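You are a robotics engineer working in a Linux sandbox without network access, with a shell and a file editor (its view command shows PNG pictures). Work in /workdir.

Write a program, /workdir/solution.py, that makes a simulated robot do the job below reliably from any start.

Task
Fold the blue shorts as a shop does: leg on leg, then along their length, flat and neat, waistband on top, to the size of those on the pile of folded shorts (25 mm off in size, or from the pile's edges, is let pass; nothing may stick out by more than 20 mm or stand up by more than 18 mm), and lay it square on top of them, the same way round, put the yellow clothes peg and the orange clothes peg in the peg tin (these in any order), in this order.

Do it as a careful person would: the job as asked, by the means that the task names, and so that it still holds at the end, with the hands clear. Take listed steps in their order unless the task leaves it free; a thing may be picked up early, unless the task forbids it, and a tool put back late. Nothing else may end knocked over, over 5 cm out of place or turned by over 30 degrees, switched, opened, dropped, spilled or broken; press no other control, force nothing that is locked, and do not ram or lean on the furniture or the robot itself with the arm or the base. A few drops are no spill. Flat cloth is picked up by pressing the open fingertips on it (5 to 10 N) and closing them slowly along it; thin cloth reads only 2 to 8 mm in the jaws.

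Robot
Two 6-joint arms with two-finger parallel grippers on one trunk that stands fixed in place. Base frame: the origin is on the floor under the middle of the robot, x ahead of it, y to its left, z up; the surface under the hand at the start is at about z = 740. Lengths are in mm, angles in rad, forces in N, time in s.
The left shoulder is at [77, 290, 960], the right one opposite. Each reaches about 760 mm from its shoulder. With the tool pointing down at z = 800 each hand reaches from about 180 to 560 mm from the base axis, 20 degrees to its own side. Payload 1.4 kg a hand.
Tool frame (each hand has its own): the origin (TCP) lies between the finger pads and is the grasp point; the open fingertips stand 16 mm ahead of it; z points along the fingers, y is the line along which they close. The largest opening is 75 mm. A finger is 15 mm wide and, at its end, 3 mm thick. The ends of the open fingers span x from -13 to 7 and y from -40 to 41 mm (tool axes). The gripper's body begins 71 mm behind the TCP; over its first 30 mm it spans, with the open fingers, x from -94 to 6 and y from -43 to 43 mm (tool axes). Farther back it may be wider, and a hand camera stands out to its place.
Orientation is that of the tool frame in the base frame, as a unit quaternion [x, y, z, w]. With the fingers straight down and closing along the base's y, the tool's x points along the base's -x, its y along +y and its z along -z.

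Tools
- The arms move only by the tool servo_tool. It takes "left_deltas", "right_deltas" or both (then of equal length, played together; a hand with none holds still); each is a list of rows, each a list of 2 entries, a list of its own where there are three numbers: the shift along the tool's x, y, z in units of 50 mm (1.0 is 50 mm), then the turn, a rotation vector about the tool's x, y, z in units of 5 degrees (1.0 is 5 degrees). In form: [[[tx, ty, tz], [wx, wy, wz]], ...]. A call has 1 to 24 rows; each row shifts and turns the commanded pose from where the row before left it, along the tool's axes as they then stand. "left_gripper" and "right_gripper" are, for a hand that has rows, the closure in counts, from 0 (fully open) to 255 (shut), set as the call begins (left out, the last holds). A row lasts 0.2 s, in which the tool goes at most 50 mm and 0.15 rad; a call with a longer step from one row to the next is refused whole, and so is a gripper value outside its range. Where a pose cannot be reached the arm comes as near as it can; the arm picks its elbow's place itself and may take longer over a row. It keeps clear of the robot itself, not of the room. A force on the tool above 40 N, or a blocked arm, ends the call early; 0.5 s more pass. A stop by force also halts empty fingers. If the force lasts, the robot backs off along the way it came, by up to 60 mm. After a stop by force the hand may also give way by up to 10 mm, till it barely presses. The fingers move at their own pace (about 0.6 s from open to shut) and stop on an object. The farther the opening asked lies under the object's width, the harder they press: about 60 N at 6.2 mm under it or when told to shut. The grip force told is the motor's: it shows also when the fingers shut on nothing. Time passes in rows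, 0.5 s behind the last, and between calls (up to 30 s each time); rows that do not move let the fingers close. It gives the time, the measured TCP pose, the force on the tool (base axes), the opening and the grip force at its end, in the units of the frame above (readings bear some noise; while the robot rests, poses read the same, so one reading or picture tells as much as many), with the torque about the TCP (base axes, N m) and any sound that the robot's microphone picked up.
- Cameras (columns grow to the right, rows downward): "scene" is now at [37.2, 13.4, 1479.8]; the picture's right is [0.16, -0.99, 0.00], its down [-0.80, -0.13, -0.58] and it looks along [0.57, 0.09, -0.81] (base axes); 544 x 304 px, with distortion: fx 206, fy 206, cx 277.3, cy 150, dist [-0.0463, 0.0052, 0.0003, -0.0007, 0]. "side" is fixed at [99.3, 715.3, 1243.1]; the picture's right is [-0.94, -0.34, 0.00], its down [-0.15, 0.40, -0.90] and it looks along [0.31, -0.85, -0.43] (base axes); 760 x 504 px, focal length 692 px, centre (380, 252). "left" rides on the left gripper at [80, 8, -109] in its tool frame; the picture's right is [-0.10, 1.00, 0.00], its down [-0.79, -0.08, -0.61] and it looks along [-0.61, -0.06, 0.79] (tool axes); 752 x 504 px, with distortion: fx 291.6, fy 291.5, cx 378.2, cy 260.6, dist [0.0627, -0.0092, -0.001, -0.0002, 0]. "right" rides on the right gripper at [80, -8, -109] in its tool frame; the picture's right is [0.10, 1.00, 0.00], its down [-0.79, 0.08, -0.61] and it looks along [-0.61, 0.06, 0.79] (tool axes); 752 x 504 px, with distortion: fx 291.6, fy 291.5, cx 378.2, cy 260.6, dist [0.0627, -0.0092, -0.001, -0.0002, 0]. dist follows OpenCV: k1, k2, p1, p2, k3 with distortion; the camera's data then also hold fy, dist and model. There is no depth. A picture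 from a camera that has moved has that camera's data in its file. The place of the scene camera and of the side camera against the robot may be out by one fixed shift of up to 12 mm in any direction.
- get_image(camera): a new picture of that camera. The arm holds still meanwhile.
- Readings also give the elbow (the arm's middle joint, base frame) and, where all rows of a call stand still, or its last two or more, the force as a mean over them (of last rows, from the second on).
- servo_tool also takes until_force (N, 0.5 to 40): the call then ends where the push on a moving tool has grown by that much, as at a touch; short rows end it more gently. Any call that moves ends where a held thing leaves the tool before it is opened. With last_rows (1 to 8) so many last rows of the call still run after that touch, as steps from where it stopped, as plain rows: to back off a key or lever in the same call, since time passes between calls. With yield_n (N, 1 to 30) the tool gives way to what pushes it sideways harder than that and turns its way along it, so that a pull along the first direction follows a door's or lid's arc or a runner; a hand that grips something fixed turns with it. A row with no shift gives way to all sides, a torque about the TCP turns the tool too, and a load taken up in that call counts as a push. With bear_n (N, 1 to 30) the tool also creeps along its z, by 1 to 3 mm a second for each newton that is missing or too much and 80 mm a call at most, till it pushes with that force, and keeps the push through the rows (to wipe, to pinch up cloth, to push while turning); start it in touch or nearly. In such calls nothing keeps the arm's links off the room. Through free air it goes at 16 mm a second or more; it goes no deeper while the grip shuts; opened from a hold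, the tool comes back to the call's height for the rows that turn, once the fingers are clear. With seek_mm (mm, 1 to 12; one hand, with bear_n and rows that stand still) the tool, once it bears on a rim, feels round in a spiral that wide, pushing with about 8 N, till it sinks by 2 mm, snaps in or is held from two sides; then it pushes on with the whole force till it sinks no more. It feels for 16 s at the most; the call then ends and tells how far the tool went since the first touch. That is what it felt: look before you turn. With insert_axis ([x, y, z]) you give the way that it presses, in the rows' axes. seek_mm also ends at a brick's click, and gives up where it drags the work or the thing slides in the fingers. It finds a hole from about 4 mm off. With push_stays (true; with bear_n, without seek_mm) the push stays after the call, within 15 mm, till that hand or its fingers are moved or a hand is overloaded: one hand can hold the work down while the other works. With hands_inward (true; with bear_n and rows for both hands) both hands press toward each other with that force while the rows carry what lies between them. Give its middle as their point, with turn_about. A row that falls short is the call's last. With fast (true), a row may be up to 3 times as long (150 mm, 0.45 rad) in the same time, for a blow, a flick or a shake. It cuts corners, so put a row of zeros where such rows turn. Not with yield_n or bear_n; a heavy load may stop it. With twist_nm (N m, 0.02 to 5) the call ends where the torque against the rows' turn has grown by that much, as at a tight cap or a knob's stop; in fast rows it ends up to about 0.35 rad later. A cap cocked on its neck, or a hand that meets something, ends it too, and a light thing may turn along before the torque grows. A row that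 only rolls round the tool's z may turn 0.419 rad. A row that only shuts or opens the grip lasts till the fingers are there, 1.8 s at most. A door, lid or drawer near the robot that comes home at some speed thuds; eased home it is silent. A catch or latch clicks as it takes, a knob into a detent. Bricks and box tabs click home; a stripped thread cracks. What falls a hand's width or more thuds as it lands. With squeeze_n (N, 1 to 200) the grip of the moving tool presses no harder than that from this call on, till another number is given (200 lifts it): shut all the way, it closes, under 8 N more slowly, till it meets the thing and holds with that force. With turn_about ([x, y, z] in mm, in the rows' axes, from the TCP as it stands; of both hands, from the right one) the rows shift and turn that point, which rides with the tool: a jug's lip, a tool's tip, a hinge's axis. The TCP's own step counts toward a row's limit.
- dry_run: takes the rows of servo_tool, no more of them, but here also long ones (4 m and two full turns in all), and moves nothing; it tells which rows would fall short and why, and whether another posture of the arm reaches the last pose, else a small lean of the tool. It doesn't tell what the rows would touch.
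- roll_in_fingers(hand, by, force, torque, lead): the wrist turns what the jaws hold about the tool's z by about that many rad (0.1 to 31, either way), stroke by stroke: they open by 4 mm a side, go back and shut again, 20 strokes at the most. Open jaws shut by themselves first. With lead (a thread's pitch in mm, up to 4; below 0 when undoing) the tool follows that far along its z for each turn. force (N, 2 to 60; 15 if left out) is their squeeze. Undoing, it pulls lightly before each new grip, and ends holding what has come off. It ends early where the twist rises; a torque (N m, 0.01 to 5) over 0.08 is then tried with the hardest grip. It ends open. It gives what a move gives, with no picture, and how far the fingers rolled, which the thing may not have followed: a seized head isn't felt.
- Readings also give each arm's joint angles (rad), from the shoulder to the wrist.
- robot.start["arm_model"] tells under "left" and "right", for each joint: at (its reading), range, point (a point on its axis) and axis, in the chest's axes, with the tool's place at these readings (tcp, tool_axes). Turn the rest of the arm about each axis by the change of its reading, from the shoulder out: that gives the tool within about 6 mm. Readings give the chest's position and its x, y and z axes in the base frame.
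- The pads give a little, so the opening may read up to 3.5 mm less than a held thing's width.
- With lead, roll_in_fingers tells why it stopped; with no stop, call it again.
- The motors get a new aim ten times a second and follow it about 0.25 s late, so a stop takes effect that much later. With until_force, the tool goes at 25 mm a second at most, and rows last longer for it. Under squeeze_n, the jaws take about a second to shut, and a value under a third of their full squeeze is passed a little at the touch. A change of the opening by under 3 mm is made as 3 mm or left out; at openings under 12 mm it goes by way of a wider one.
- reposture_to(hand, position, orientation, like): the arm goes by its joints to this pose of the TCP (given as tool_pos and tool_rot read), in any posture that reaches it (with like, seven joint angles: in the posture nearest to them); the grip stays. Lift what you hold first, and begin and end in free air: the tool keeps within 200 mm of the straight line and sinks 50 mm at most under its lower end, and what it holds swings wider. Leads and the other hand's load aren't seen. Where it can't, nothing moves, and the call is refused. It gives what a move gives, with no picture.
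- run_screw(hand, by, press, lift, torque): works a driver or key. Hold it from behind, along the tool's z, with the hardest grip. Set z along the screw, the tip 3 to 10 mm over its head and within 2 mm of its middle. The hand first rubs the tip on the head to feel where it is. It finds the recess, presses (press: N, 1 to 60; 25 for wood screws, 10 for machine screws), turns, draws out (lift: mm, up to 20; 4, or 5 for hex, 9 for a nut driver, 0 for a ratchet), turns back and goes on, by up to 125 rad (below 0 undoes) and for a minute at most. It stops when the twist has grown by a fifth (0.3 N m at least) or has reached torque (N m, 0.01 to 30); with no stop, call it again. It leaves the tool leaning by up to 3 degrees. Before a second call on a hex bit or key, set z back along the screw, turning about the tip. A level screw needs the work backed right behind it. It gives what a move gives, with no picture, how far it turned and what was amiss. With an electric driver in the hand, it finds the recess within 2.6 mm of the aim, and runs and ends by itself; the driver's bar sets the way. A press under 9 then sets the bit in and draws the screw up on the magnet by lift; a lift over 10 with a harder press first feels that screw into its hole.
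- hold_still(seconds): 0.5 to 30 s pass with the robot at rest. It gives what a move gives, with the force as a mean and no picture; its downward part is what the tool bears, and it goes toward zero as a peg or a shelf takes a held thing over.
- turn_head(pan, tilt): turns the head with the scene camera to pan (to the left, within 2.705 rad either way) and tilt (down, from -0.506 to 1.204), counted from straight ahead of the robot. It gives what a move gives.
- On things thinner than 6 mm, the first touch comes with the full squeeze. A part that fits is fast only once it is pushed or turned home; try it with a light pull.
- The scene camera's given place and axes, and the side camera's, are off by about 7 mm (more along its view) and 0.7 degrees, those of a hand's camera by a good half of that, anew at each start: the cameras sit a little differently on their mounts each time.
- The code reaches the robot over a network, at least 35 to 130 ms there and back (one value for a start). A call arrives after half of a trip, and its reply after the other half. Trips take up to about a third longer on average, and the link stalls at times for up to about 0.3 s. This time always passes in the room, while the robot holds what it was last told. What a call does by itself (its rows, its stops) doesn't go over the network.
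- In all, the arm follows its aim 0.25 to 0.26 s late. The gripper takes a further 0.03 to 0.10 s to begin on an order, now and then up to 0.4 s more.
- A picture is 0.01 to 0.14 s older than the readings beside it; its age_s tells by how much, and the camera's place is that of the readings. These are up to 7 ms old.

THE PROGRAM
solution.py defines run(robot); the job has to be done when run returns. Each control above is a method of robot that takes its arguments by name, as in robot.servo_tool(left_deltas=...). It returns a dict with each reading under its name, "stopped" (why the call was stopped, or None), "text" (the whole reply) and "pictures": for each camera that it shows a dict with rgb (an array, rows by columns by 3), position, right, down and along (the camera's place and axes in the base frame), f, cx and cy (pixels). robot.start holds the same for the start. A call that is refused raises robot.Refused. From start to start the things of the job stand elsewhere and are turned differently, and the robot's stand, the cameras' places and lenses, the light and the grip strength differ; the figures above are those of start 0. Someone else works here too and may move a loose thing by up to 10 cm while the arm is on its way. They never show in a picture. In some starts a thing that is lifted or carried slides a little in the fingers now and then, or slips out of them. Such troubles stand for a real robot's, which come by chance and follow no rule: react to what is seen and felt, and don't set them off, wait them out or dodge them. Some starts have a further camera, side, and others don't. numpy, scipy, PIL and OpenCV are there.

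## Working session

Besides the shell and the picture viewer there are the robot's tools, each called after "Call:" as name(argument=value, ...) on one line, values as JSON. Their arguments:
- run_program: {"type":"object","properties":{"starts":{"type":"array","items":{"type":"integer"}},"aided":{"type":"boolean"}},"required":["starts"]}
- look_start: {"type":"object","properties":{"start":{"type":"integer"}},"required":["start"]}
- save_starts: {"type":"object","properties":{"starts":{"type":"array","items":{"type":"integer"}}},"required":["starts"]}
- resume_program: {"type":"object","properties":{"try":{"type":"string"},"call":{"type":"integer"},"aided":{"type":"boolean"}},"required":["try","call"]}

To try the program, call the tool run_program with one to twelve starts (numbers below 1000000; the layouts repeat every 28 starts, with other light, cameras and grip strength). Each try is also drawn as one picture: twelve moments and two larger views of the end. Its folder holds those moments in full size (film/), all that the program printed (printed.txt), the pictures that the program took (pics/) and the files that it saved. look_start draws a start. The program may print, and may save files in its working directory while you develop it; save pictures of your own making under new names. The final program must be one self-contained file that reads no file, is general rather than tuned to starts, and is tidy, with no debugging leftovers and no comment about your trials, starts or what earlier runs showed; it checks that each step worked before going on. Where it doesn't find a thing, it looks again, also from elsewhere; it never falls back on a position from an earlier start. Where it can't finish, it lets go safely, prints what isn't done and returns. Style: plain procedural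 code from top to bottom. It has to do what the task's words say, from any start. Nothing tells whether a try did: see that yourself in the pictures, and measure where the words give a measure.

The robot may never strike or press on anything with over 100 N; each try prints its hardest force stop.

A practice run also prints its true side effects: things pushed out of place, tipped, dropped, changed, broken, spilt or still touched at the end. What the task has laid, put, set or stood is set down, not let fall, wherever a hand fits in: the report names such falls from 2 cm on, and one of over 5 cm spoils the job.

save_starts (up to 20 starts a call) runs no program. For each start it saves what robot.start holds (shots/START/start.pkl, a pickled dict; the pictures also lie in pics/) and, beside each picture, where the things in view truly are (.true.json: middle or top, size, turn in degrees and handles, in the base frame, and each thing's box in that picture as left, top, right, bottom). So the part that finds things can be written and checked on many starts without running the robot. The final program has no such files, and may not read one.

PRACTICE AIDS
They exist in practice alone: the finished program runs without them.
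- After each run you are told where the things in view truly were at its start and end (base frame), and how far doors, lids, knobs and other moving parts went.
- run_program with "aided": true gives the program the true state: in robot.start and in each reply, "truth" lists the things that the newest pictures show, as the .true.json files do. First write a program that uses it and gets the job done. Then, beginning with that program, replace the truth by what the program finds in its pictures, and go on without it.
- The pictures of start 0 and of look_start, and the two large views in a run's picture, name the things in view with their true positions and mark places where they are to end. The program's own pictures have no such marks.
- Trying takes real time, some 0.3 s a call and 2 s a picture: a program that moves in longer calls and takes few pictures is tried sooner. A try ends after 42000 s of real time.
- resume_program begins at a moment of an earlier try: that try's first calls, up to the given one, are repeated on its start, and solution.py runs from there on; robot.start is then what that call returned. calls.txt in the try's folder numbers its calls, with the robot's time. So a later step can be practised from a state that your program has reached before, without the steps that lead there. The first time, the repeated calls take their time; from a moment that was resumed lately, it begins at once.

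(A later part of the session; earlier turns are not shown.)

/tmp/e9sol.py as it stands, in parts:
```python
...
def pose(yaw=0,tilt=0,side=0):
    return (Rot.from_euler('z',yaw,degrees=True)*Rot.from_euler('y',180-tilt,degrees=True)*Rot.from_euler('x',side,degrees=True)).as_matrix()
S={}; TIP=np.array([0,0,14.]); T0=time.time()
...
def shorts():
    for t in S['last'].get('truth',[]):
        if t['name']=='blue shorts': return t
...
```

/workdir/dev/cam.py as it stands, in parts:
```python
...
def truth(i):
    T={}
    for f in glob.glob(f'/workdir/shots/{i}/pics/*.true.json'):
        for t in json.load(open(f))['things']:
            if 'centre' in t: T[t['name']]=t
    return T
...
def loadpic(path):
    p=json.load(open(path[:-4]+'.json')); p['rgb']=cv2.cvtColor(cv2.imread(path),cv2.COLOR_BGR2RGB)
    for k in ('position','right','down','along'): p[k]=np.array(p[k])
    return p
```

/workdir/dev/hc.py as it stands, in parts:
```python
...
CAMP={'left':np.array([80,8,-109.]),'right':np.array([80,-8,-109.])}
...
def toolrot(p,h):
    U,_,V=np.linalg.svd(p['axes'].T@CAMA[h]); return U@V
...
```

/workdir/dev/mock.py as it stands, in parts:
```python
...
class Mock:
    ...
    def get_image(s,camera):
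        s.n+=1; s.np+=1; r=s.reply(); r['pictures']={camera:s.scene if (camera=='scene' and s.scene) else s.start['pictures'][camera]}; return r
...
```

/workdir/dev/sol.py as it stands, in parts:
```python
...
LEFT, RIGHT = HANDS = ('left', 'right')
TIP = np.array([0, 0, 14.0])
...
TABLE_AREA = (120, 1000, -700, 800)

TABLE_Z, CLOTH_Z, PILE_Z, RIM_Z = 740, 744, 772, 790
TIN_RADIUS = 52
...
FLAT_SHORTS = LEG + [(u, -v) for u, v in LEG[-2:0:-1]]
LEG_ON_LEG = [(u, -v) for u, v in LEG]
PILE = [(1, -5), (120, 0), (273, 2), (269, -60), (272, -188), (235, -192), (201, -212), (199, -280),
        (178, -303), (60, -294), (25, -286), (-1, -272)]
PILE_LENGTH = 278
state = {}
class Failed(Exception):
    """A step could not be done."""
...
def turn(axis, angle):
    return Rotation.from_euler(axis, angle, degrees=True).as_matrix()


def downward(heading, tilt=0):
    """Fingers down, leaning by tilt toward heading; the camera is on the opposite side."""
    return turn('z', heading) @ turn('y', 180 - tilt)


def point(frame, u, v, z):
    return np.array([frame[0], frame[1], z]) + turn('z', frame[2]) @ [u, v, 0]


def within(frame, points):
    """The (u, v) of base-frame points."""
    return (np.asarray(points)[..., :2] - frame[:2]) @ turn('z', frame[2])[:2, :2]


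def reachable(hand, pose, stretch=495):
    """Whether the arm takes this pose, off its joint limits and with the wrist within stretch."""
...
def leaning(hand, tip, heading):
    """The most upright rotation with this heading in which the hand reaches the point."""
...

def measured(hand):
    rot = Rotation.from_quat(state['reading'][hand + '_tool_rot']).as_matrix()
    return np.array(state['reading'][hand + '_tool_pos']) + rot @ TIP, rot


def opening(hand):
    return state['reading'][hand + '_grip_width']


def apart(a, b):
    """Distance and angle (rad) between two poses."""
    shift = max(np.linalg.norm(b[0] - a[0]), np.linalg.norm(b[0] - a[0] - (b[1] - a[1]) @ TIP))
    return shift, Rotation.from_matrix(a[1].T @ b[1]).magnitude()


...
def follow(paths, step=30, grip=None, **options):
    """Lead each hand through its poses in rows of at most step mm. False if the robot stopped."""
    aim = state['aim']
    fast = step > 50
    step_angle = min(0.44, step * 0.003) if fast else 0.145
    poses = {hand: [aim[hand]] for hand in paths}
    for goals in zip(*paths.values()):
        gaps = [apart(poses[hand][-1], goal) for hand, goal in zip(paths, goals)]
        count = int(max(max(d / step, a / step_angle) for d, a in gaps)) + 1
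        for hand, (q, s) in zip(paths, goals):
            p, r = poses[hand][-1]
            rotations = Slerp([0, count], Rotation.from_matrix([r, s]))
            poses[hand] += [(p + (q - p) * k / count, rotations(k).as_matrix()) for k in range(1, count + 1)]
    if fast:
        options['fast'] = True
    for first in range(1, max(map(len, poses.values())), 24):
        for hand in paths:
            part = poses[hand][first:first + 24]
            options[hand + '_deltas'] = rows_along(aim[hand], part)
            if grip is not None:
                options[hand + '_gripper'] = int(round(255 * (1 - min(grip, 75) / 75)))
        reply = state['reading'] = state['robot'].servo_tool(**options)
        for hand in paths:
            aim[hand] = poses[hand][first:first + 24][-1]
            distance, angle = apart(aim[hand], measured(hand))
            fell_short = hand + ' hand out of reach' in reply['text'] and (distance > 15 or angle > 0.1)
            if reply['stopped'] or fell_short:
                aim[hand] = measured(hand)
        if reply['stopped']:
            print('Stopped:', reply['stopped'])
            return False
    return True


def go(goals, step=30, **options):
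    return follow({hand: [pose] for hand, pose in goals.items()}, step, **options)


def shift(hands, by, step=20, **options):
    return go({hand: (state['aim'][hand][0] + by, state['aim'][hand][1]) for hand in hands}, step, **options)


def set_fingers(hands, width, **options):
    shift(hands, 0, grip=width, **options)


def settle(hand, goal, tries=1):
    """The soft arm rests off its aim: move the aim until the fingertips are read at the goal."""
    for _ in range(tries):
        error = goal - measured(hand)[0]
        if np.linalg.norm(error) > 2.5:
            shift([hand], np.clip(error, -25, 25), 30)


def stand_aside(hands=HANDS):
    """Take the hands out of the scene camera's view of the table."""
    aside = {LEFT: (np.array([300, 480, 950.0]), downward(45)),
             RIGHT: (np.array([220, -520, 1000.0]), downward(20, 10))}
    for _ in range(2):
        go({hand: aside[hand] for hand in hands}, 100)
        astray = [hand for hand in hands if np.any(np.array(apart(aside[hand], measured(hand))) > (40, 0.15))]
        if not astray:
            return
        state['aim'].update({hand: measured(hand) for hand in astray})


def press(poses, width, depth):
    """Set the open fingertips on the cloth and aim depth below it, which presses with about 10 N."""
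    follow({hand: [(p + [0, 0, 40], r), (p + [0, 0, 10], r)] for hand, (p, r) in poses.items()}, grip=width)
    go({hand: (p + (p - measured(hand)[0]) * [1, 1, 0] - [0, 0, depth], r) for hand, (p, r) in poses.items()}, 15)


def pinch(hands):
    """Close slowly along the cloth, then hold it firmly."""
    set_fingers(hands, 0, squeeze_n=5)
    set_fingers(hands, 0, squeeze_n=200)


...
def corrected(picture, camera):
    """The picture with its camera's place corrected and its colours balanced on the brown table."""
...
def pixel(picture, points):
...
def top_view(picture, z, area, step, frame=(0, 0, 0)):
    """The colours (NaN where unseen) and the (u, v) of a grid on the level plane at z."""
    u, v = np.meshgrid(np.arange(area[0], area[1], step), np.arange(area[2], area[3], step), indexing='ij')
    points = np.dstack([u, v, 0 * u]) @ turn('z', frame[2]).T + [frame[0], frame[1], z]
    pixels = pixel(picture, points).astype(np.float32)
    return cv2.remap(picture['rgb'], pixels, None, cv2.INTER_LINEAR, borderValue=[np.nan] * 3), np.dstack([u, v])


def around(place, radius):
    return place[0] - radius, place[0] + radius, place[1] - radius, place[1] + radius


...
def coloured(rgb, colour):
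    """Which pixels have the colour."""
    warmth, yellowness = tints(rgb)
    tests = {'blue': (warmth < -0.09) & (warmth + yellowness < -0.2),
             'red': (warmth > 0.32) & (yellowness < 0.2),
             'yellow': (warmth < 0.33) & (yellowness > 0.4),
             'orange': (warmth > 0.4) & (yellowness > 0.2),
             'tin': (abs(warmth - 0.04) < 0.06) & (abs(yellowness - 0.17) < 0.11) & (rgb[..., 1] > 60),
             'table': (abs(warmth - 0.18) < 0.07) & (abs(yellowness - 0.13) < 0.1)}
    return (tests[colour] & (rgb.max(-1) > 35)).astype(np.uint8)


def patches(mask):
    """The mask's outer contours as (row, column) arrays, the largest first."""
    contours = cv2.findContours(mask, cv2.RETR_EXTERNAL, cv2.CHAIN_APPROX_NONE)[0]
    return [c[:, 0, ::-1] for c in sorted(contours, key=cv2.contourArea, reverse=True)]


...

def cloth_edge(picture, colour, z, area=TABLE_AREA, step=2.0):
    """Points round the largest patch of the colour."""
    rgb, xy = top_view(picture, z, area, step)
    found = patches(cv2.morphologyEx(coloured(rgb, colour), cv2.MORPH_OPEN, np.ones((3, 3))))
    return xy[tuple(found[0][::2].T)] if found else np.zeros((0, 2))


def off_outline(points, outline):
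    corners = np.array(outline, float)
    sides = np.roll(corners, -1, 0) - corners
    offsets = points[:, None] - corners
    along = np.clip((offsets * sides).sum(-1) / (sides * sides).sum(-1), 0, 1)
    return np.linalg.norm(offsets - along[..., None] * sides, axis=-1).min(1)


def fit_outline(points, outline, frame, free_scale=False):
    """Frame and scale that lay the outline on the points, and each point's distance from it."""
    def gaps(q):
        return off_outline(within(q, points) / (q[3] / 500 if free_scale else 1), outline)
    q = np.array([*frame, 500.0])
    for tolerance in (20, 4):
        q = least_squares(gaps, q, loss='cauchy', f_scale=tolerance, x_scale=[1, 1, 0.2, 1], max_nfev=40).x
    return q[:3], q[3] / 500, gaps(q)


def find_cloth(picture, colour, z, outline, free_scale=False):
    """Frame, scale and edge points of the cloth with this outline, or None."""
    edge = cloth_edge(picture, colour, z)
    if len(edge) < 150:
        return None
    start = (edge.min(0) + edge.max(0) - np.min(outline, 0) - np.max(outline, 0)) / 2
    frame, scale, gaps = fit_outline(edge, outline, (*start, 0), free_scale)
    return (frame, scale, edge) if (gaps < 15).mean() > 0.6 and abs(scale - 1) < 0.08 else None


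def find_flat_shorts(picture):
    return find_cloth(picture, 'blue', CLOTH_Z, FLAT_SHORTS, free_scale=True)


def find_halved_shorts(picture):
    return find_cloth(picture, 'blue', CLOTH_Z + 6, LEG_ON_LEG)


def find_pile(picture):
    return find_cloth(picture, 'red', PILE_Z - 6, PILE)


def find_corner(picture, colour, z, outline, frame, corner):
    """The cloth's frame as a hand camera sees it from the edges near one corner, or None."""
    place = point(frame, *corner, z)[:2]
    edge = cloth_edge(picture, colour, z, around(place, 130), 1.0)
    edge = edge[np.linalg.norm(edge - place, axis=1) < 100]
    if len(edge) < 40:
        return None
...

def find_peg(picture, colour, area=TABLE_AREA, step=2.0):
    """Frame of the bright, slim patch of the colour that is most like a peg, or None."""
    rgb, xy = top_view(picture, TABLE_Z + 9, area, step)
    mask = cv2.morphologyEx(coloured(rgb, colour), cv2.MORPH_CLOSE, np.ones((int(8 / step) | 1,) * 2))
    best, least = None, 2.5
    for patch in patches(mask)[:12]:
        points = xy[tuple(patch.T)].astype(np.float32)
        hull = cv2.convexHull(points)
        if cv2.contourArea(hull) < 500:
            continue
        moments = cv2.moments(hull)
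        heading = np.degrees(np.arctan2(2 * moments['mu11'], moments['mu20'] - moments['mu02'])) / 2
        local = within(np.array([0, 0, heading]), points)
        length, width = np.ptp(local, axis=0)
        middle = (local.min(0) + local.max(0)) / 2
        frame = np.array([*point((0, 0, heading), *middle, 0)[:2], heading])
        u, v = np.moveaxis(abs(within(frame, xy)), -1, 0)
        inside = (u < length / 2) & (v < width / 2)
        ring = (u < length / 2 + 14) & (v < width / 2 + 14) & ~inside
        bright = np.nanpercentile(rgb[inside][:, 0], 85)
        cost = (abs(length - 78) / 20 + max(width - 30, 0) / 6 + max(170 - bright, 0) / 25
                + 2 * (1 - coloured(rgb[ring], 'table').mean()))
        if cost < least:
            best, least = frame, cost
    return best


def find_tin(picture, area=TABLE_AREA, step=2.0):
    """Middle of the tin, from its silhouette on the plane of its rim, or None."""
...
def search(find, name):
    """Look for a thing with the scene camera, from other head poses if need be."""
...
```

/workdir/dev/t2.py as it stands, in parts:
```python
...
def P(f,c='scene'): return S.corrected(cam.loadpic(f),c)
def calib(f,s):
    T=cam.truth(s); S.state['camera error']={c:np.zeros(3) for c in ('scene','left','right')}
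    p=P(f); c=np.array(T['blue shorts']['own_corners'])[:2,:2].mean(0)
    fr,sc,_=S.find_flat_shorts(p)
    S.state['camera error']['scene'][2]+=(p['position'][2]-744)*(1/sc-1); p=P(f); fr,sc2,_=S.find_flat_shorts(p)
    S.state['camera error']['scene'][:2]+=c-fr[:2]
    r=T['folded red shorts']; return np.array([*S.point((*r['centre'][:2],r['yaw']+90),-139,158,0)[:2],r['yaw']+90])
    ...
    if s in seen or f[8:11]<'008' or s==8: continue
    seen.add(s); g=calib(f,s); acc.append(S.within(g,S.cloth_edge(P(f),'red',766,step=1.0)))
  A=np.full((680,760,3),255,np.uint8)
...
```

```bash
cd /workdir/dev; python3 - <<'E'
s=open('sol.py').read()
def rep(a,b):
    global s
    assert s.count(a)==1,a
    s=s.replace(a,b)
rep('''def measured(hand):
    rot = Rotation.from_quat(state['reading'][hand + '_tool_rot']).as_matrix()
    return np.array(state['reading'][hand + '_tool_pos']) + rot @ TIP, rot
''','''def read(hand):
    """The hand's pose as its motors tell it."""
    rot = Rotation.from_quat(state['reading'][hand + '_tool_rot']).as_matrix()
    return np.array(state['reading'][hand + '_tool_pos']) + rot @ TIP, rot


def as_true(hand, pose):
    offset, skew = state['hand error'][hand]
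    return pose[0] + offset, pose[1] @ skew


def as_read(hand, pose):
    offset, skew = state['hand error'][hand]
    return pose[0] - offset, pose[1] @ skew.T


def fingertips(hand):
    return as_true(hand, read(hand))[0]
''')
rep('''    for goals in zip(*paths.values()):
''','''    for goals in zip(*paths.values()):
        goals = [as_read(hand, goal) for hand, goal in zip(paths, goals)]
''')
rep("distance, angle = apart(aim[hand], measured(hand))","distance, angle = apart(aim[hand], read(hand))")
rep("aim[hand] = measured(hand)\n        if reply","aim[hand] = read(hand)\n        if reply")
rep('''    return go({hand: (state['aim'][hand][0] + by, state['aim'][hand][1]) for hand in hands}, step, **options)
''','''    aims = {hand: as_true(hand, state['aim'][hand]) for hand in hands}
    return go({hand: (p + by, r) for hand, (p, r) in aims.items()}, step, **options)
''')
rep("error = goal - measured(hand)[0]","error = goal - fingertips(hand)")
rep("until the fingertips are read at the goal","until the fingertips are at the goal")
rep('''    for _ in range(2):
        go({hand: aside[hand] for hand in hands}, 100)
        astray = [hand for hand in hands if np.any(np.array(apart(aside[hand], measured(hand))) > (40, 0.15))]
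        if not astray:
            return
        state['aim'].update({hand: measured(hand) for hand in astray})
''','''    state['hand error'].update({hand: (np.zeros(3), np.eye(3)) for hand in hands})
    for _ in range(2):
        go({hand: aside[hand] for hand in hands}, 100)
        astray = [hand for hand in hands if np.any(np.array(apart(aside[hand], read(hand))) > (40, 0.15))]
        if not astray:
            return
        state['aim'].update({hand: read(hand) for hand in astray})
''')
rep("(p - measured(hand)[0]) * [1, 1, 0]","(p - fingertips(hand)) * [1, 1, 0]")
rep('''             'table': (abs''','''             'robot': (abs(warmth + 0.02) < 0.08) & (abs(yellowness + 0.03) < 0.09) & (rgb[..., 1] < 110),
             'table': (abs''')
rep("return (tests[colour] & (rgb.max(-1) > 35)).astype(np.uint8)","return (tests[colour] & (rgb.max(-1) > 20)).astype(np.uint8)")
a=s.index('def cloth_edge'); b=s.index('def off_outline')
s=s[:a]+'''def cloth_edge(picture, colour, z, area=TABLE_AREA, step=2.0):
    """Points round the largest patch of the colour, and which of them are its real edge."""
    rgb, xy = top_view(picture, z, area, step)
    found = patches(cv2.morphologyEx(coloured(rgb, colour), cv2.MORPH_OPEN, np.ones((3, 3))))
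    if not found:
        return np.zeros((0, 2)), np.zeros(0, bool)
    hidden = cv2.morphologyEx(coloured(rgb, 'robot') | np.isnan(rgb[..., 0]), cv2.MORPH_OPEN, np.ones((5, 5)))
    cells = tuple(found[0][::2].T)
    return xy[cells], cv2.dilate(hidden, np.ones((7, 7)))[cells] == 0


'''+s[b:]
a=s.index('def fit_outline'); b=s.index('def find_peg')
s=s[:a]+'''def find_cloth(picture, colour, z, outline, free_scale=False):
    """Frame, scale and edge points of the cloth with this outline, or None."""
    edge, real = cloth_edge(picture, colour, z)
    if real.sum() < 120:
        return None

    def gaps(q):
        return off_outline(within(q, edge[real]) / (q[3] / 500 if free_scale else 1), outline)

    q = np.array([*(edge.min(0) + edge.max(0) - np.min(outline, 0) - np.max(outline, 0)) / 2, 0, 500])
    for tolerance in (20, 4):
        q = least_squares(gaps, q, loss='cauchy', f_scale=tolerance, x_scale=[1, 1, 0.2, 1], max_nfev=40).x
    return (q[:3], q[3] / 500, edge) if (gaps(q) < 15).mean() > 0.6 and abs(q[3] - 500) < 40 else None


def find_flat_shorts(picture):
    return find_cloth(picture, 'blue', CLOTH_Z, FLAT_SHORTS, free_scale=True)


def find_halved_shorts(picture):
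    return find_cloth(picture, 'blue', HALVED_Z, LEG_ON_LEG)


def find_pile(picture):
    return find_cloth(picture, 'red', PILE_EDGE_Z, PILE)


'''+s[b:]
rep("TABLE_Z, CLOTH_Z, PILE_Z, RIM_Z = 740, 744, 772, 790","TABLE_Z, CLOTH_Z, HALVED_Z, PILE_EDGE_Z, PILE_Z, RIM_Z = 740, 744, 748, 766, 772, 790")
s+='''

# ---------------------------------------------------------------- calibrating

def align_hand_camera(hand):
    """With blue cloth behind the open fingers, put the camera where it sees their tips in place."""
    picture = look(hand)
    tip, rot = read(hand)
    misses = []
    for side in (-1, 1):
        expected = pixel(picture, tip + rot @ [4.3, side * (opening(hand) / 2 + 2), 2])
        column, row = np.round(expected).astype(int) - 25
        rows, columns = np.nonzero(coloured(picture['rgb'][row:row + 60, column:column + 51], 'blue') == 0)
        if len(rows) and rows.min() > 0:
            misses.append([column + columns[rows < rows.min() + 3].mean(), row + rows.min()] - expected)
    if len(misses) == 2 and np.linalg.norm(misses[0] - misses[1]) < 10:
        depth = (tip - picture['position']) @ picture['axes'][2]
        state['camera error'][hand][:2] -= np.mean(misses, 0) * depth / picture['f']


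def locate_hand(hand, colour, z, outline, frame):
    """Learn how the hand truly stands in this posture from its view of a cloth's known outline."""
    picture = look(hand)
    tip, rot = read(hand)
    edge, real = cloth_edge(picture, colour, z, around(tip, 400), 1.5)
    rays = np.column_stack([edge, np.full(len(edge), z)])[real] - picture['position']
    weights = 250 * abs(rays[:, 2]) / (rays ** 2).sum(1)
    rays, weights = rays[weights > 0.15], weights[weights > 0.15]
    if len(rays) < 50:
        return False

    def gaps(q):
        skew = rot @ Rotation.from_rotvec(q[3:], degrees=True).as_matrix() @ rot.T
        eye, turned = tip + q[:3] + skew @ (picture['position'] - tip), rays @ skew.T
        return off_outline(within(frame, eye + turned * (z - eye[2]) / turned[:, 2:]), outline) * weights

    def misfit(q, tolerance):
        robust = tolerance * np.sqrt(np.log1p((gaps(q) / tolerance) ** 2))
        return np.concatenate([robust * np.sqrt(30 / len(rays)), q / [12, 12, 8, 2, 2, 2]])

    q = np.zeros(6)
    for tolerance in (20, 6, 2):
        q = least_squares(misfit, q, args=(tolerance,), x_scale=[4, 4, 4, 1, 1, 1], max_nfev=40).x
    if (gaps(q) < 4).mean() < 0.6 or np.linalg.norm(q[:3]) > 55 or np.linalg.norm(q[3:]) > 10:
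        return False
    state['hand error'][hand] = q[:3], Rotation.from_rotvec(q[3:], degrees=True).as_matrix()
    return True


def locate_from(poses, colour, z, outline, frame, width):
    """Take the hands to these poses and locate them there, else from higher up."""
    go(poses, 100, grip=width)
    lost = list(poses)
    for _ in range(3):
        set_fingers(lost, width)
        lost = [hand for hand in lost if not locate_hand(hand, colour, z, outline, frame)]
        if not lost:
            return True
        shift(lost, np.array([0, 0, 40]), 45)
    return False


# ---------------------------------------------------------------- leg on leg

def hem_in_view(frame):
    rgb, _ = top_view(look('scene'), TABLE_Z, (-16, -6, -280, 280), 2.0, frame)
    return coloured(rgb, 'table').mean() > 0.5


def slide_shorts_out(frame):
    """Press on the shorts with both hands and slide them away from the robot's platform."""
    slide = np.array([max(243 - frame[0], 30), 0, 0])
    spots = {LEFT: point(frame, 400, 165, CLOTH_Z), RIGHT: point(frame, 400, -165, CLOTH_Z)}
    poses = {hand: (spot, leaning(hand, spot + slide, 0)) for hand, spot in spots.items()}
    go({hand: (p + [-40, 0, 150], r) for hand, (p, r) in poses.items()}, 100)
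    press(poses, 75, 18)
    shift(HANDS, slide, 15)
    shift(HANDS, np.array([-20, 0, 110]), 45)
    stand_aside()


def survey_flat_shorts():
    """Their frame, once they lie clear of the platform. Their size tells the scene camera's height."""
    for _ in range(3):
        frame, scale, _ = search(find_flat_shorts, 'the flat blue shorts')
        if hem_in_view(frame):
            break
        slide_shorts_out(frame)
    height = state['robot'].start['pictures']['scene']['position'][2] - CLOTH_Z
    state['camera error']['scene'][2] += height * (1 / scale - 1)
    return search(find_flat_shorts, 'the flat blue shorts')[0]


def pinch_hem(frame, rot):
    """Gather the left leg's hem near its corner. Gives the u of the cloth's end in the fingers."""
    for u in (20, 25, 16, 31):
        press({LEFT: (point(frame, u, 280, CLOTH_Z), rot @ turn('x', -2))}, 40, 17)
        pinch([LEFT])
        if opening(LEFT) > 0.7:
            return u + 16
        set_fingers([LEFT], 40)
        shift([LEFT], np.array([0, 0, 45]), 45)
    raise Failed('cannot pinch the hem')


def fold_leg_on_leg():
    frame = survey_flat_shorts()
    heading = frame[2]
    tilt = next((t for t in (0, 10, 15, 20, 25)
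                 if reachable(LEFT, (point(frame, 45, -300, 790), downward(heading - 90, t)), 500)), 30)
    go({LEFT: (point(frame, 70, 170, 820), downward(heading))}, 100, grip=40)
    set_fingers([LEFT], 40)
    align_hand_camera(LEFT)

    # Locate the hand where it will let go, then where it will pinch.
    errors = []
    for v, rot in ((-295, downward(heading - 90, tilt)), (285, downward(heading + 90, tilt))):
        go({LEFT: (point(frame, 50, 0, 850), downward(heading))}, 100)
        if not locate_from({LEFT: (point(frame, 35, v, 805), rot)}, 'blue', CLOTH_Z, FLAT_SHORTS, frame, 40):
            raise Failed('the hand camera does not see the hem where it should be')
        errors.append(state['hand error'][LEFT])
    state['camera error']['scene'][:2] -= (errors[0][0] + errors[1][0])[:2] / 2

    # A low arc that bulges forward keeps the leg taut, so that it lands without pleats.
    u = pinch_hem(frame, downward(heading + 90, tilt))
    end = point(frame, u, -within(frame, fingertips(LEFT))[1] - 6, CLOTH_Z + 12)
    state['hand error'][LEFT] = errors[0]
    start = as_true(LEFT, state['aim'][LEFT])[0]
    arc = []
    for s in np.linspace(0, 1, 25)[1:]:
        tip = start + (end - start) * s + turn('z', heading) @ [80 * np.sin(np.pi * s) ** 0.8, 0, 0]
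        tip[2] = CLOTH_Z + np.interp(s, [0, 0.04, 0.1, 0.17, 0.25, 0.42, 0.93, 1], [0, 36, 59, 69, 69, 56, 51, 23])
        arc.append((tip, downward(heading + 90 - 180 * min(1, 2 * s) ** 0.8, tilt * abs(2 * s - 1))))
    follow({LEFT: arc}, 149)
    settle(LEFT, end, 2)
    set_fingers([LEFT], 30)
    shift([LEFT], np.array([0, 0, 50]))
    go({LEFT: (np.array([330, 200, 950.0]), downward(-40, 10))}, 100)
    stand_aside()


# ---------------------------------------------------------------- along the length, onto the pile

def holding(frame, u, z, pitch, right_tilt):
    """Both hands' poses on a line across the frame, the fingers pitched forward by pitch.

    The right hand is tilted only as far as its reach needs, to keep its camera over the cloth.
    The left turns with the pitch to point along its arm, which lets it reach farthest.
    """
    forward = turn('y', -pitch)
    rots = {LEFT: turn('z', -np.interp(pitch, [60, 90], [0, 12])) @ forward @ downward(-90, 33),
            RIGHT: forward @ downward(85, right_tilt)}
    return {hand: (point(frame, u, state['grips'][hand], z), turn('z', frame[2]) @ rots[hand]) for hand in HANDS}


def carry(waypoints, step):
    return follow({hand: [(w[hand][0] + state['sag'][hand], w[hand][1]) for w in waypoints] for hand in HANDS}, step)


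def allow_for_sag(poses, axes):
    """Add what the hands miss the poses by to their later aims, sideways alike for both."""
    misses = np.array([poses[hand][0] - fingertips(hand) for hand in HANDS])
    misses[:, 1] = misses[:, 1].mean()
    for hand, miss in zip(HANDS, misses):
        state['sag'][hand] = np.clip(state['sag'][hand] + miss * axes, -30, 30)


def pinch_across(poses):
    """Gather both legs in each hand. The opening tells one leg from two."""
    press(poses, 75, 22)
    pinch(HANDS)
    for roll in (0, 4, -4, 0):
        weak = [hand for hand in HANDS if opening(hand) < 5]
        if not weak:
            break
        set_fingers(weak, 75)
        if roll:
            press({hand: (poses[hand][0], poses[hand][1] @ turn('x', roll)) for hand in weak}, 75, 26)
        else:
            shift(weak, np.array([0, 0, -6]))
        pinch(weak)
    if min(map(opening, HANDS)) < 1:
        raise Failed('cannot pinch the shorts across')


def lift_halved_shorts(pile):
    """Lift them by their cross fold, so that waist and hem hang down side by side."""
    frame, _, edge = search(find_halved_shorts, 'the shorts lying leg on leg')
    outline = cv2.approxPolyDP(edge.astype(np.float32), 2, True)[:, 0]
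    local = within(frame, edge)
    fold = np.median(local[(abs(local[:, 0] - 225) < 25) & (local[:, 1] > -100), 1])
    frame = np.array([*point(frame, 0, fold, 0)[:2], frame[2]])
    state['grips'] = {LEFT: -24, RIGHT: -250}

    # Locate the empty hands over the pile, in the posture in which they will lay the shorts down.
    if not locate_from(holding(pile, 30, 890, 50, 0), 'red', PILE_EDGE_Z, PILE, pile, 75):
        print('The hand cameras did not both match the pile.')
    errors_at_pile = dict(state['hand error'])

    tilt = next((t for t in (15, 20, 25, 30)
                 if reachable(RIGHT, holding(frame, 203, 785, 0, t)[RIGHT], 500)), 35)
    if not locate_from(holding(frame, 200, 840, 0, tilt), 'blue', HALVED_Z, outline, np.zeros(3), 75):
        print('The hand cameras did not both match the shorts.')
    pinch_across({hand: holding(frame, u, HALVED_Z - 2, 0, tilt)[hand] for hand, u in ((LEFT, 196), (RIGHT, 203))})
    left = within(frame, fingertips(LEFT))[1]
    state['grips'] = {LEFT: left, RIGHT: left - np.linalg.norm(fingertips(LEFT) - fingertips(RIGHT)) + 2}
    state['sag'] = {hand: np.zeros(3) for hand in HANDS}
    carry([holding(frame, 205, 800, 0, tilt), holding(frame, 215, 1080, 45, 0)], 40)
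    state['hand error'].update(errors_at_pile)


def farthest_hold(pile):
    """How far over the pile both hands reach (u), and the least pitch that this takes."""
    for pitch in (50, 60, 70, 80, 90):
        far = max((u for u in range(30, 311, 5)
                   if all(reachable(hand, as_read(hand, holding(pile, u, z, pitch, -8)[hand]), 506)
                          for hand in HANDS for z in (1090, 890))), default=30)
        if far >= 300:
            break
    return far, pitch


def lay_out(pile, swing):
    """Land the hanging ends at the pile's far edge and draw the fold back to its near edge.

    Where the arms do not reach that far, a gentle swing carries the ends the rest of the way.
    """
    far, pitch = farthest_hold(pile)
    if far >= 300:
        ready = holding(pile, far, 1065, pitch, -8)
        landing = [(0, 1010), (-45, 975), (-170, 900)]
    else:
        far = min(far, 220)
        swing += 160 if far < 190 else 120
        ready = holding(pile, far - swing, 1085, pitch, -8)
        landing = [(-swing / 2, 1085), (0, 1085), (0, 1020), (0, 960), (-15, 925), (-35, 900)]
    carry([ready], 40)
    carry([ready] * 3, 40)
    allow_for_sag(ready, [0, 1, 1])
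    carry([ready] * 3, 40)
    carry([holding(pile, far + du, z, max(50, pitch + min(0, z - 985) * 0.15), -8) for du, z in landing],
          25 if far >= 300 else 149)
    middle = min(far - 20, 85)
    pitch = next((p for p in (50, 55, 60, 65)
                  if reachable(LEFT, as_read(LEFT, holding(pile, middle, 835, p, 0)[LEFT]), 503)), 70)
    near = holding(pile, 46, 802, 50, 0)
    carry([holding(pile, middle, 835, pitch, -8), near], 20)
    allow_for_sag(near, [1, 1, 1])


def measure_packet(pile):
    """Edges of the blue cloth in the pile's frame: far waist, shortest waist, far hem, left, right."""
    rgb, uv = top_view(look('scene'), PILE_Z + 8, (-60, 420, -420, 120), 2.0, pile)
    blue = cv2.morphologyEx(coloured(rgb, 'blue'), cv2.MORPH_OPEN, np.ones((3, 3))) > 0
    u, v = uv[:, 0, 0], uv[0, :, 1]
    far = np.where(blue, u[:, None], -60).max(0)
    left = np.median(np.where(blue, v, -420).max(1)[(u > 140) & (u < 230)])
    right = np.median(np.where(blue, v, 120).min(1)[(u > 120) & (u < 170)])
    waist = far[abs(v - np.clip(left, -100, 60) + 97) < 75]
    hem = far[abs(v - np.clip(right, -380, -220) - 40) < 15]
    return np.median(waist), waist.min(), np.median(hem), left, right


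def fold_onto_pile():
    pile = search(find_pile, 'the pile of folded shorts')[0]
    lift_halved_shorts(pile)
    seen = find_pile(look('scene'))
    if seen is not None and np.linalg.norm(seen[0][:2] - pile[:2]) > 15:
        pile = seen[0]
    swing = 0
    for attempts_left in (3, 2, 1, 0):
        if min(map(opening, HANDS)) < 1:
            raise Failed('the shorts slipped out of the fingers')
        lay_out(pile, swing)
        waist, shortest, hem, left, right = measure_packet(pile)
        aside = (left + right + 308) / 2
        print(f'Laid out: waist at {waist:.0f} (least {shortest:.0f}), hem at {hem:.0f}, sides {left:.0f} {right:.0f}.')
        if (waist > 272 and shortest > 255 and hem > 175 and abs(aside) < 14) or not attempts_left:
            break
        state['grips'] = {hand: v - np.clip(aside, -25, 25) * 0.7 for hand, v in state['grips'].items()}
        swing += 20 * (waist < 272)
        carry([holding(pile, 70, 900, 65, -8), holding(pile, 80, 1040, 80, -8)], 30)
    u = np.clip(min(waist - 256, 32), 18, 32)
    down = holding(pile, u, PILE_Z + 13, 48, 5)
    carry([down], 15)
    allow_for_sag(down, [1, 1, 0.5])
    carry([down], 15)
    set_fingers(HANDS, 22)
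    shift(HANDS, turn('z', pile[2]) @ [-45, 0, 55], 15)
    shift(HANDS, np.array([-30, 0, 90]), 45)
    stand_aside()
    waist, shortest, hem, left, right = measure_packet(pile)
    print(f'On the pile: waist at {waist:.0f} (least {shortest:.0f}), hem at {hem:.0f}, sides {left:.0f} {right:.0f}.')
    return max(abs(waist - PILE_LENGTH), PILE_LENGTH - shortest, abs(left), abs(right + 308)) < 25


# ---------------------------------------------------------------- the pegs

def peg_pose(peg, z):
    """Fingers across the peg, leaning back near the platform and forward near the pile."""
    heading = (peg[2] + 90) % 180 - 90
    if peg[0] < 235:
        heading = np.clip(heading, -35, 35)
    options = [(np.array([*point((*peg[:2], h), -4, 0, 0)[:2], z]), downward(h, tilt))
               for tilt in (12 if peg[0] > 320 else -6, 25) for h in (heading, heading - np.copysign(180, heading))]
    return next((pose for pose in options if reachable(RIGHT, (pose[0] * [1, 1, 0] + [0, 0, 800], pose[1]))), options[0])


def pick_up_peg(colour, peg):
    """Gives the height of the fingertips at the grip, or None if the peg is not in the hand."""
    go({RIGHT: peg_pose(peg, 880)}, 100, grip=45)
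    for _ in range(4):
        go({RIGHT: peg_pose(peg, 820)}, 100)
        seen = find_peg(look(RIGHT), colour, around(peg, 170), 1.0)
        if seen is None:
            return None
        peg, moved = seen, np.linalg.norm(seen[:2] - peg[:2])
        if moved < 35:
            break
    go({RIGHT: peg_pose(peg, 780)})
    seen = find_peg(look(RIGHT), colour, around(peg, 100), 1.0)
    if seen is None or np.linalg.norm(seen[:2] - peg[:2]) > 20:
        return None
    settle(RIGHT, peg_pose(seen, 772)[0], 2)
    shift([RIGHT], np.array([0, 0, -36]), 15)
    set_fingers([RIGHT], 0, squeeze_n=25)
    z = fingertips(RIGHT)[2]
    return z if 10 < opening(RIGHT) < 30 and shift([RIGHT], np.array([0, 0, 42])) and opening(RIGHT) > 10 else None


def lies_in_tin(picture, colour, tin):
    rgb, xy = top_view(picture, TABLE_Z + 14, around(tin, 50), 1.0)
    return coloured(rgb, colour)[np.linalg.norm(xy - tin, axis=-1) < 42].sum() > 250


def set_peg_in_tin(colour, tin, z, side):
    """Carry the peg low, lift it over the rim and let go just above the tin's floor."""
    rot = downward(0, 8 if tin[0] > 320 else -6)
    here = fingertips(RIGHT)
    way = np.array([*(tin - here[:2]), 0])
    rise = here + way * max(0, 1 - 125 / np.linalg.norm(way))
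    held = state['aim'][RIGHT][1]
    if not follow({RIGHT: [(rise, held), (np.array([*rise[:2], z + 72]), held), (np.array([*tin, z + 72]), rot)]}, 45):
        return False
    for _ in range(4):
        seen = find_tin(look(RIGHT), around(tin, 170), 1.0)
        if seen is None:
            seen = search(find_tin, 'the peg tin')
        tin, moved = seen, np.linalg.norm(seen - tin)
        if moved < 25:
            break
        go({RIGHT: (np.array([*tin, z + 72]), rot)})
    settle(RIGHT, np.array([tin[0] - 4, tin[1] + side, z + 66]), 2)
    width = opening(RIGHT)
    if width < 10 or not shift([RIGHT], np.array([0, 0, -58]), 15):
        return False
    settle(RIGHT, np.array([*fingertips(RIGHT)[:2], min(z + 12, fingertips(RIGHT)[2])]))
    set_fingers([RIGHT], width + 10)
    shift([RIGHT], np.array([0, 0, 90]), 25)
    return lies_in_tin(look(RIGHT), colour, tin)


def put_peg_away(colour, side):
    for _ in range(5):
        tin = search(find_tin, 'the peg tin')
        if lies_in_tin(look('scene'), colour, tin):
            return True
        peg = search(lambda picture: find_peg(picture, colour), f'the {colour} peg')
        z = pick_up_peg(colour, peg)
        done = z is not None and set_peg_in_tin(colour, tin, z, side)
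        if not done:
            set_fingers([RIGHT], min(opening(RIGHT) + 12, 45))
        shift([RIGHT], np.array([0, 0, max(890 - fingertips(RIGHT)[2], 0)]), 45)
        stand_aside([RIGHT])
        if done:
            return True
    return False


# ---------------------------------------------------------------- the job

def let_go():
    """Lower whatever is still held, open the fingers and take the hands away."""
    busy = [hand for hand in HANDS if 1 < opening(hand) < 25]
    if busy:
        shift(busy, np.array([0, 0, min(0, 800 - min(fingertips(hand)[2] for hand in busy))]), until_force=15)
    set_fingers(HANDS, 35)
    shift(HANDS, np.array([0, 0, 90]))
    stand_aside()


def fold_shorts():
    fold_leg_on_leg()
    return fold_onto_pile()


def run(robot):
    state.update({'robot': robot, 'reading': robot.start, 'head': None,
                  'camera error': {camera: np.zeros(3) for camera in ('scene', *HANDS)},
                  'hand error': {hand: (np.zeros(3), np.eye(3)) for hand in HANDS}})
    state['aim'] = {hand: read(hand) for hand in HANDS}
    stand_aside()
    steps = (('the blue shorts folded square on the pile', fold_shorts),
             ('the yellow peg in the tin', lambda: put_peg_away('yellow', -11)),
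             ('the orange peg in the tin', lambda: put_peg_away('orange', 11)))
    for name, step in steps:
        try:
            print('Done:' if step() else 'Not done:', name)
        except (Failed, robot.Refused) as reason:
            print(f'Not done: {name} ({reason})')
            let_go()
'''
open('sol.py','w').write(s)
E
cat > devtail.py <<'E'


# ---- development logging
import traceback
np.set_printoptions(precision=1,suppress=True,linewidth=200)
def print(*a):
    with open('log.txt','a') as f: f.write(' '.join(str(x) for x in a)+'\n')
def _st(tag,hands=HANDS):
    r=state['reading']
    print(tag,'t=%.0f'%r['time_s'],*[f"| {h[0]} {fingertips(h).round().astype(int)} d={(read(h)[0]-state['aim'][h][0]).round().astype(int)} Fz={r[h+'_wrist_force'][2]:.0f} w={opening(h)}" for h in hands])
def _truth(name='blue shorts'):
    return next((t for t in state.get('truth') or [] if t['name']==name and 'centre' in t),None)
def look(camera):
    r=state['robot'].get_image(camera=camera); state['truth']=r.get('truth')
    for t in r.get('truth') or []:
        if t['name']=='folded red shorts' and 'centre' in t: state['tpile']=np.array([*point((*t['centre'][:2],t['yaw']+90),-139,158,0)[:2],t['yaw']+90])
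    return corrected(r['pictures'][camera],camera)
def _rep(tag,frame=None):
    t=_truth()
    if t is None: return
    c=np.array(t['own_corners']+[t['neck']]); f=state.get('tpile') if frame is None else frame
    if f is not None: print('   ',tag,'top',t['top_z'],np.c_[within(f,c),c[:,2]].round().astype(int).tolist())
def _wrap(name,after):
    f=globals()[name]
    def g(*a,**k):
        r=f(*a,**k); after(r,*a); return r
    globals()[name]=g
_wrap('locate_hand',lambda r,h,*a:print('  locate',h,a[0],r,state['hand error'][h][0].round(),Rotation.from_matrix(state['hand error'][h][1]).as_rotvec(degrees=True)))
_wrap('align_hand_camera',lambda r,h:print('  mount',state['camera error'][h]))
_wrap('survey_flat_shorts',lambda r:(print('flat',r),_rep('true',np.zeros(3))))
_wrap('press',lambda r,p,*a:(_st('press',list(p)),[look(h) for h in p if PRESSPICS]))
_wrap('pinch',lambda r,h:_st('pinch',h))
_wrap('find_halved_shorts',lambda r,p:(print('halved',r and r[0],'scene err',state['camera error']['scene']),_rep('true',np.zeros(3))))
_wrap('find_pile',lambda r,p:print('pile',r and r[0],'true',state.get('tpile')))
_wrap('lift_halved_shorts',lambda r,p:(_st('hang'),print('  grips',np.array(list(state['grips'].values())))))
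_wrap('farthest_hold',lambda r,p:print('far',r))
_wrap('allow_for_sag',lambda r,p,a:_st('sag'))
_wrap('measure_packet',lambda r,p:_rep('REP'))
_wrap('pick_up_peg',lambda r,c,p:_st(f'pick {c} {p} {r}',[RIGHT]))
_wrap('set_peg_in_tin',lambda r,c,t,*a:print('  set',r,t,*[np.array((_truth(n) or {}).get('centre',[0])) for n in (c+' clothes peg','peg tin')]))
_run=run
def run(robot):
    try: _run(robot); _st('end',[])
    except Exception: print(traceback.format_exc())
PRESSPICS=True
E
python3 - <<'E'
s=open('/workdir/dev/t2.py').read()
s=s.replace("S.cloth_edge(P(f),'red',766,step=1.0)","S.cloth_edge(P(f),'red',766,step=1.0)[0]")
open('/workdir/dev/t2.py','w').write(s)
E
cat > t4.py <<'E'
from t2 import *
from scipy.spatial.transform import Rotation as Rot
import hc
def setpic(f,h):
    p=cam.loadpic(f); q=S.corrected(p,h) ; R=hc.toolrot(q,h); tcp=p['position']-R@hc.CAMP[h]
    S.state['reading']={h+'_tool_pos':tcp,h+'_tool_rot':Rot.from_matrix(R).as_quat(),h+'_grip_width':40}
    S.look=lambda c:S.corrected(p,c); S.state['hand error']={h:(np.zeros(3),np.eye(3))}; return R
if __name__=='__main__':
  for s in (0,3,7,10,11,17,19,20,22,26,8):
    d=f'../runs/012_start{s}/pics/'; g=calib(d+'003_scene.png',s); T=cam.truth(s); c=np.array([*np.array(T['blue shorts']['own_corners'])[:2,:2].mean(0),0])
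    S.state['camera error']['scene'][:]=0; p=P(d+'003_scene.png'); fr=S.find_flat_shorts(p)[0]; S.look=lambda c:p; hv=S.hem_in_view(fr)
    Ls=sorted(glob.glob(d+'*_left.png')); Rs=sorted(glob.glob(d+'*_right.png')); out=[]; t0=time.time()
    for f,h,col,z,o,F in ((Ls[1],'left','blue',744,S.FLAT_SHORTS,c+[15,-15,0]),(Ls[2],'left','blue',744,S.FLAT_SHORTS,c+[15,-15,0]),(Rs[1],'right','red',766,S.PILE,g),(Rs[2],'right','red',766,S.PILE,g)):
        setpic(f,h); r=S.locate_hand(h,col,z,o,F); e=S.state['hand error'][h]
        out.append(f"{(e[0]-(F-c if h=='left' else 0)).round().astype(int)}{Rot.from_matrix(e[1]).as_rotvec(degrees=True)}" if r else None)
    print(s,hv,(fr-c).round(),*out,round(time.time()-t0,1))
  for s in (9,4):
    f=glob.glob(f'../runs/01[23]_start{s}/pics/003_scene.png')[0]; S.state['camera error']['scene'][:]=0; p=P(f); S.look=lambda c:p; print(s,S.hem_in_view(S.find_flat_shorts(p)[0]))
E
python3 t4.py
```

```text
0 True [-7.  5.  0.] [-4 10 -2][ 0.2  0.6 -2.5] [ 8 -3 -3][ 0.7  0.9 -2. ] [-3  7 10][ 2.4  1.5 -2.5] [-2  5 -2][ 0.9 -0.5 -5.2] 1.0
3 True [-7. -5. -0.] [-4 16 -7][ 0.8  0.8 -3.7] [ 9 -6 -5][ 1.7  1.3 -2.3] None [ -6 -13  -5][-0.2 -0.4 -3.9] 1.3
7 True [9. 8. 1.] [ 4 13  2][-2.5  1.3  1.9] [ -2 -13   2][-2.2  0.7  3. ] [-1  9  3][1.4 0.1 0.1] [-5  5 -2][ 0.1 -0.4 -2.3] 1.1
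10 True [ 1. -5. -0.] [-7 -9 -3][-0.1 -0.4 -1.5] [ 4 14 -3][ 2.3  1.  -3.3] [-12  -4  24][ 1.9 -0.9  0.2] [-10   3  -1][ 0.1 -0.4 -2.6] 1.0
11 True [-4. -8. -0.] [  5  27 -11][-0.8  1.6 -2.5] [  0 -13  -4][-1.5  0.7  0.3] [-7 19  1][-0.3 -1.1 -2.7] [-15   4  -2][-0.2 -0.9 -5. ] 1.1
17 True [19. 13. -0.] [-1 16 -2][-0.7  0.9 -1.9] [  4 -13   2][ 1.3  1.4 -0.4] None [-2  1 -3][ 1.1  0.1 -5.9] 1.2
19 True [ 8. 17.  0.] [-3 -5 -6][-0.2 -0.1 -1.1] [-4  6 -2][ 2.5  1.  -1.3] [-8  6  1][-3.9 -1.1  4.2] [ -8 -17  -6][-1.6 -0.7  2.4] 1.1
20 True [ -8. -14.   0.] [10  6  5][-3.4  1.3  3.6] [-11 -11   4][-1.4  0.9  4.3] [-3  2  0][-4.1 -1.3  2.8] [ -5 -14  -6][-1.2 -0.4  1.1] 1.1
22 True [ 5. -3.  0.] [ 4  5 -5][-0.1  0.3  0. ] [-2 -5  1][1.3 1.2 1. ] [-2 14 -2][ 0.8 -0.2  0.1] [-8  0 -3][-0.2 -1.  -2.5] 1.2
26 True [ 0. -2. -0.] [ 5 16 -8][-1.7  1.4 -0.1] [ -1 -11  -3][-1.2  0.8  1.9] [-7 19  8][ 2.  -0.2  0.6] [-15   9   0][-0.8 -1.3 -1.8] 1.0
8 False [ 8. -4. -0.] None None [ 1 10  3][ 1.7  2.3 -1.9] [-4  5 -2][ 0.5 -0.2 -3.9] 1.1
9 True
4 True
```

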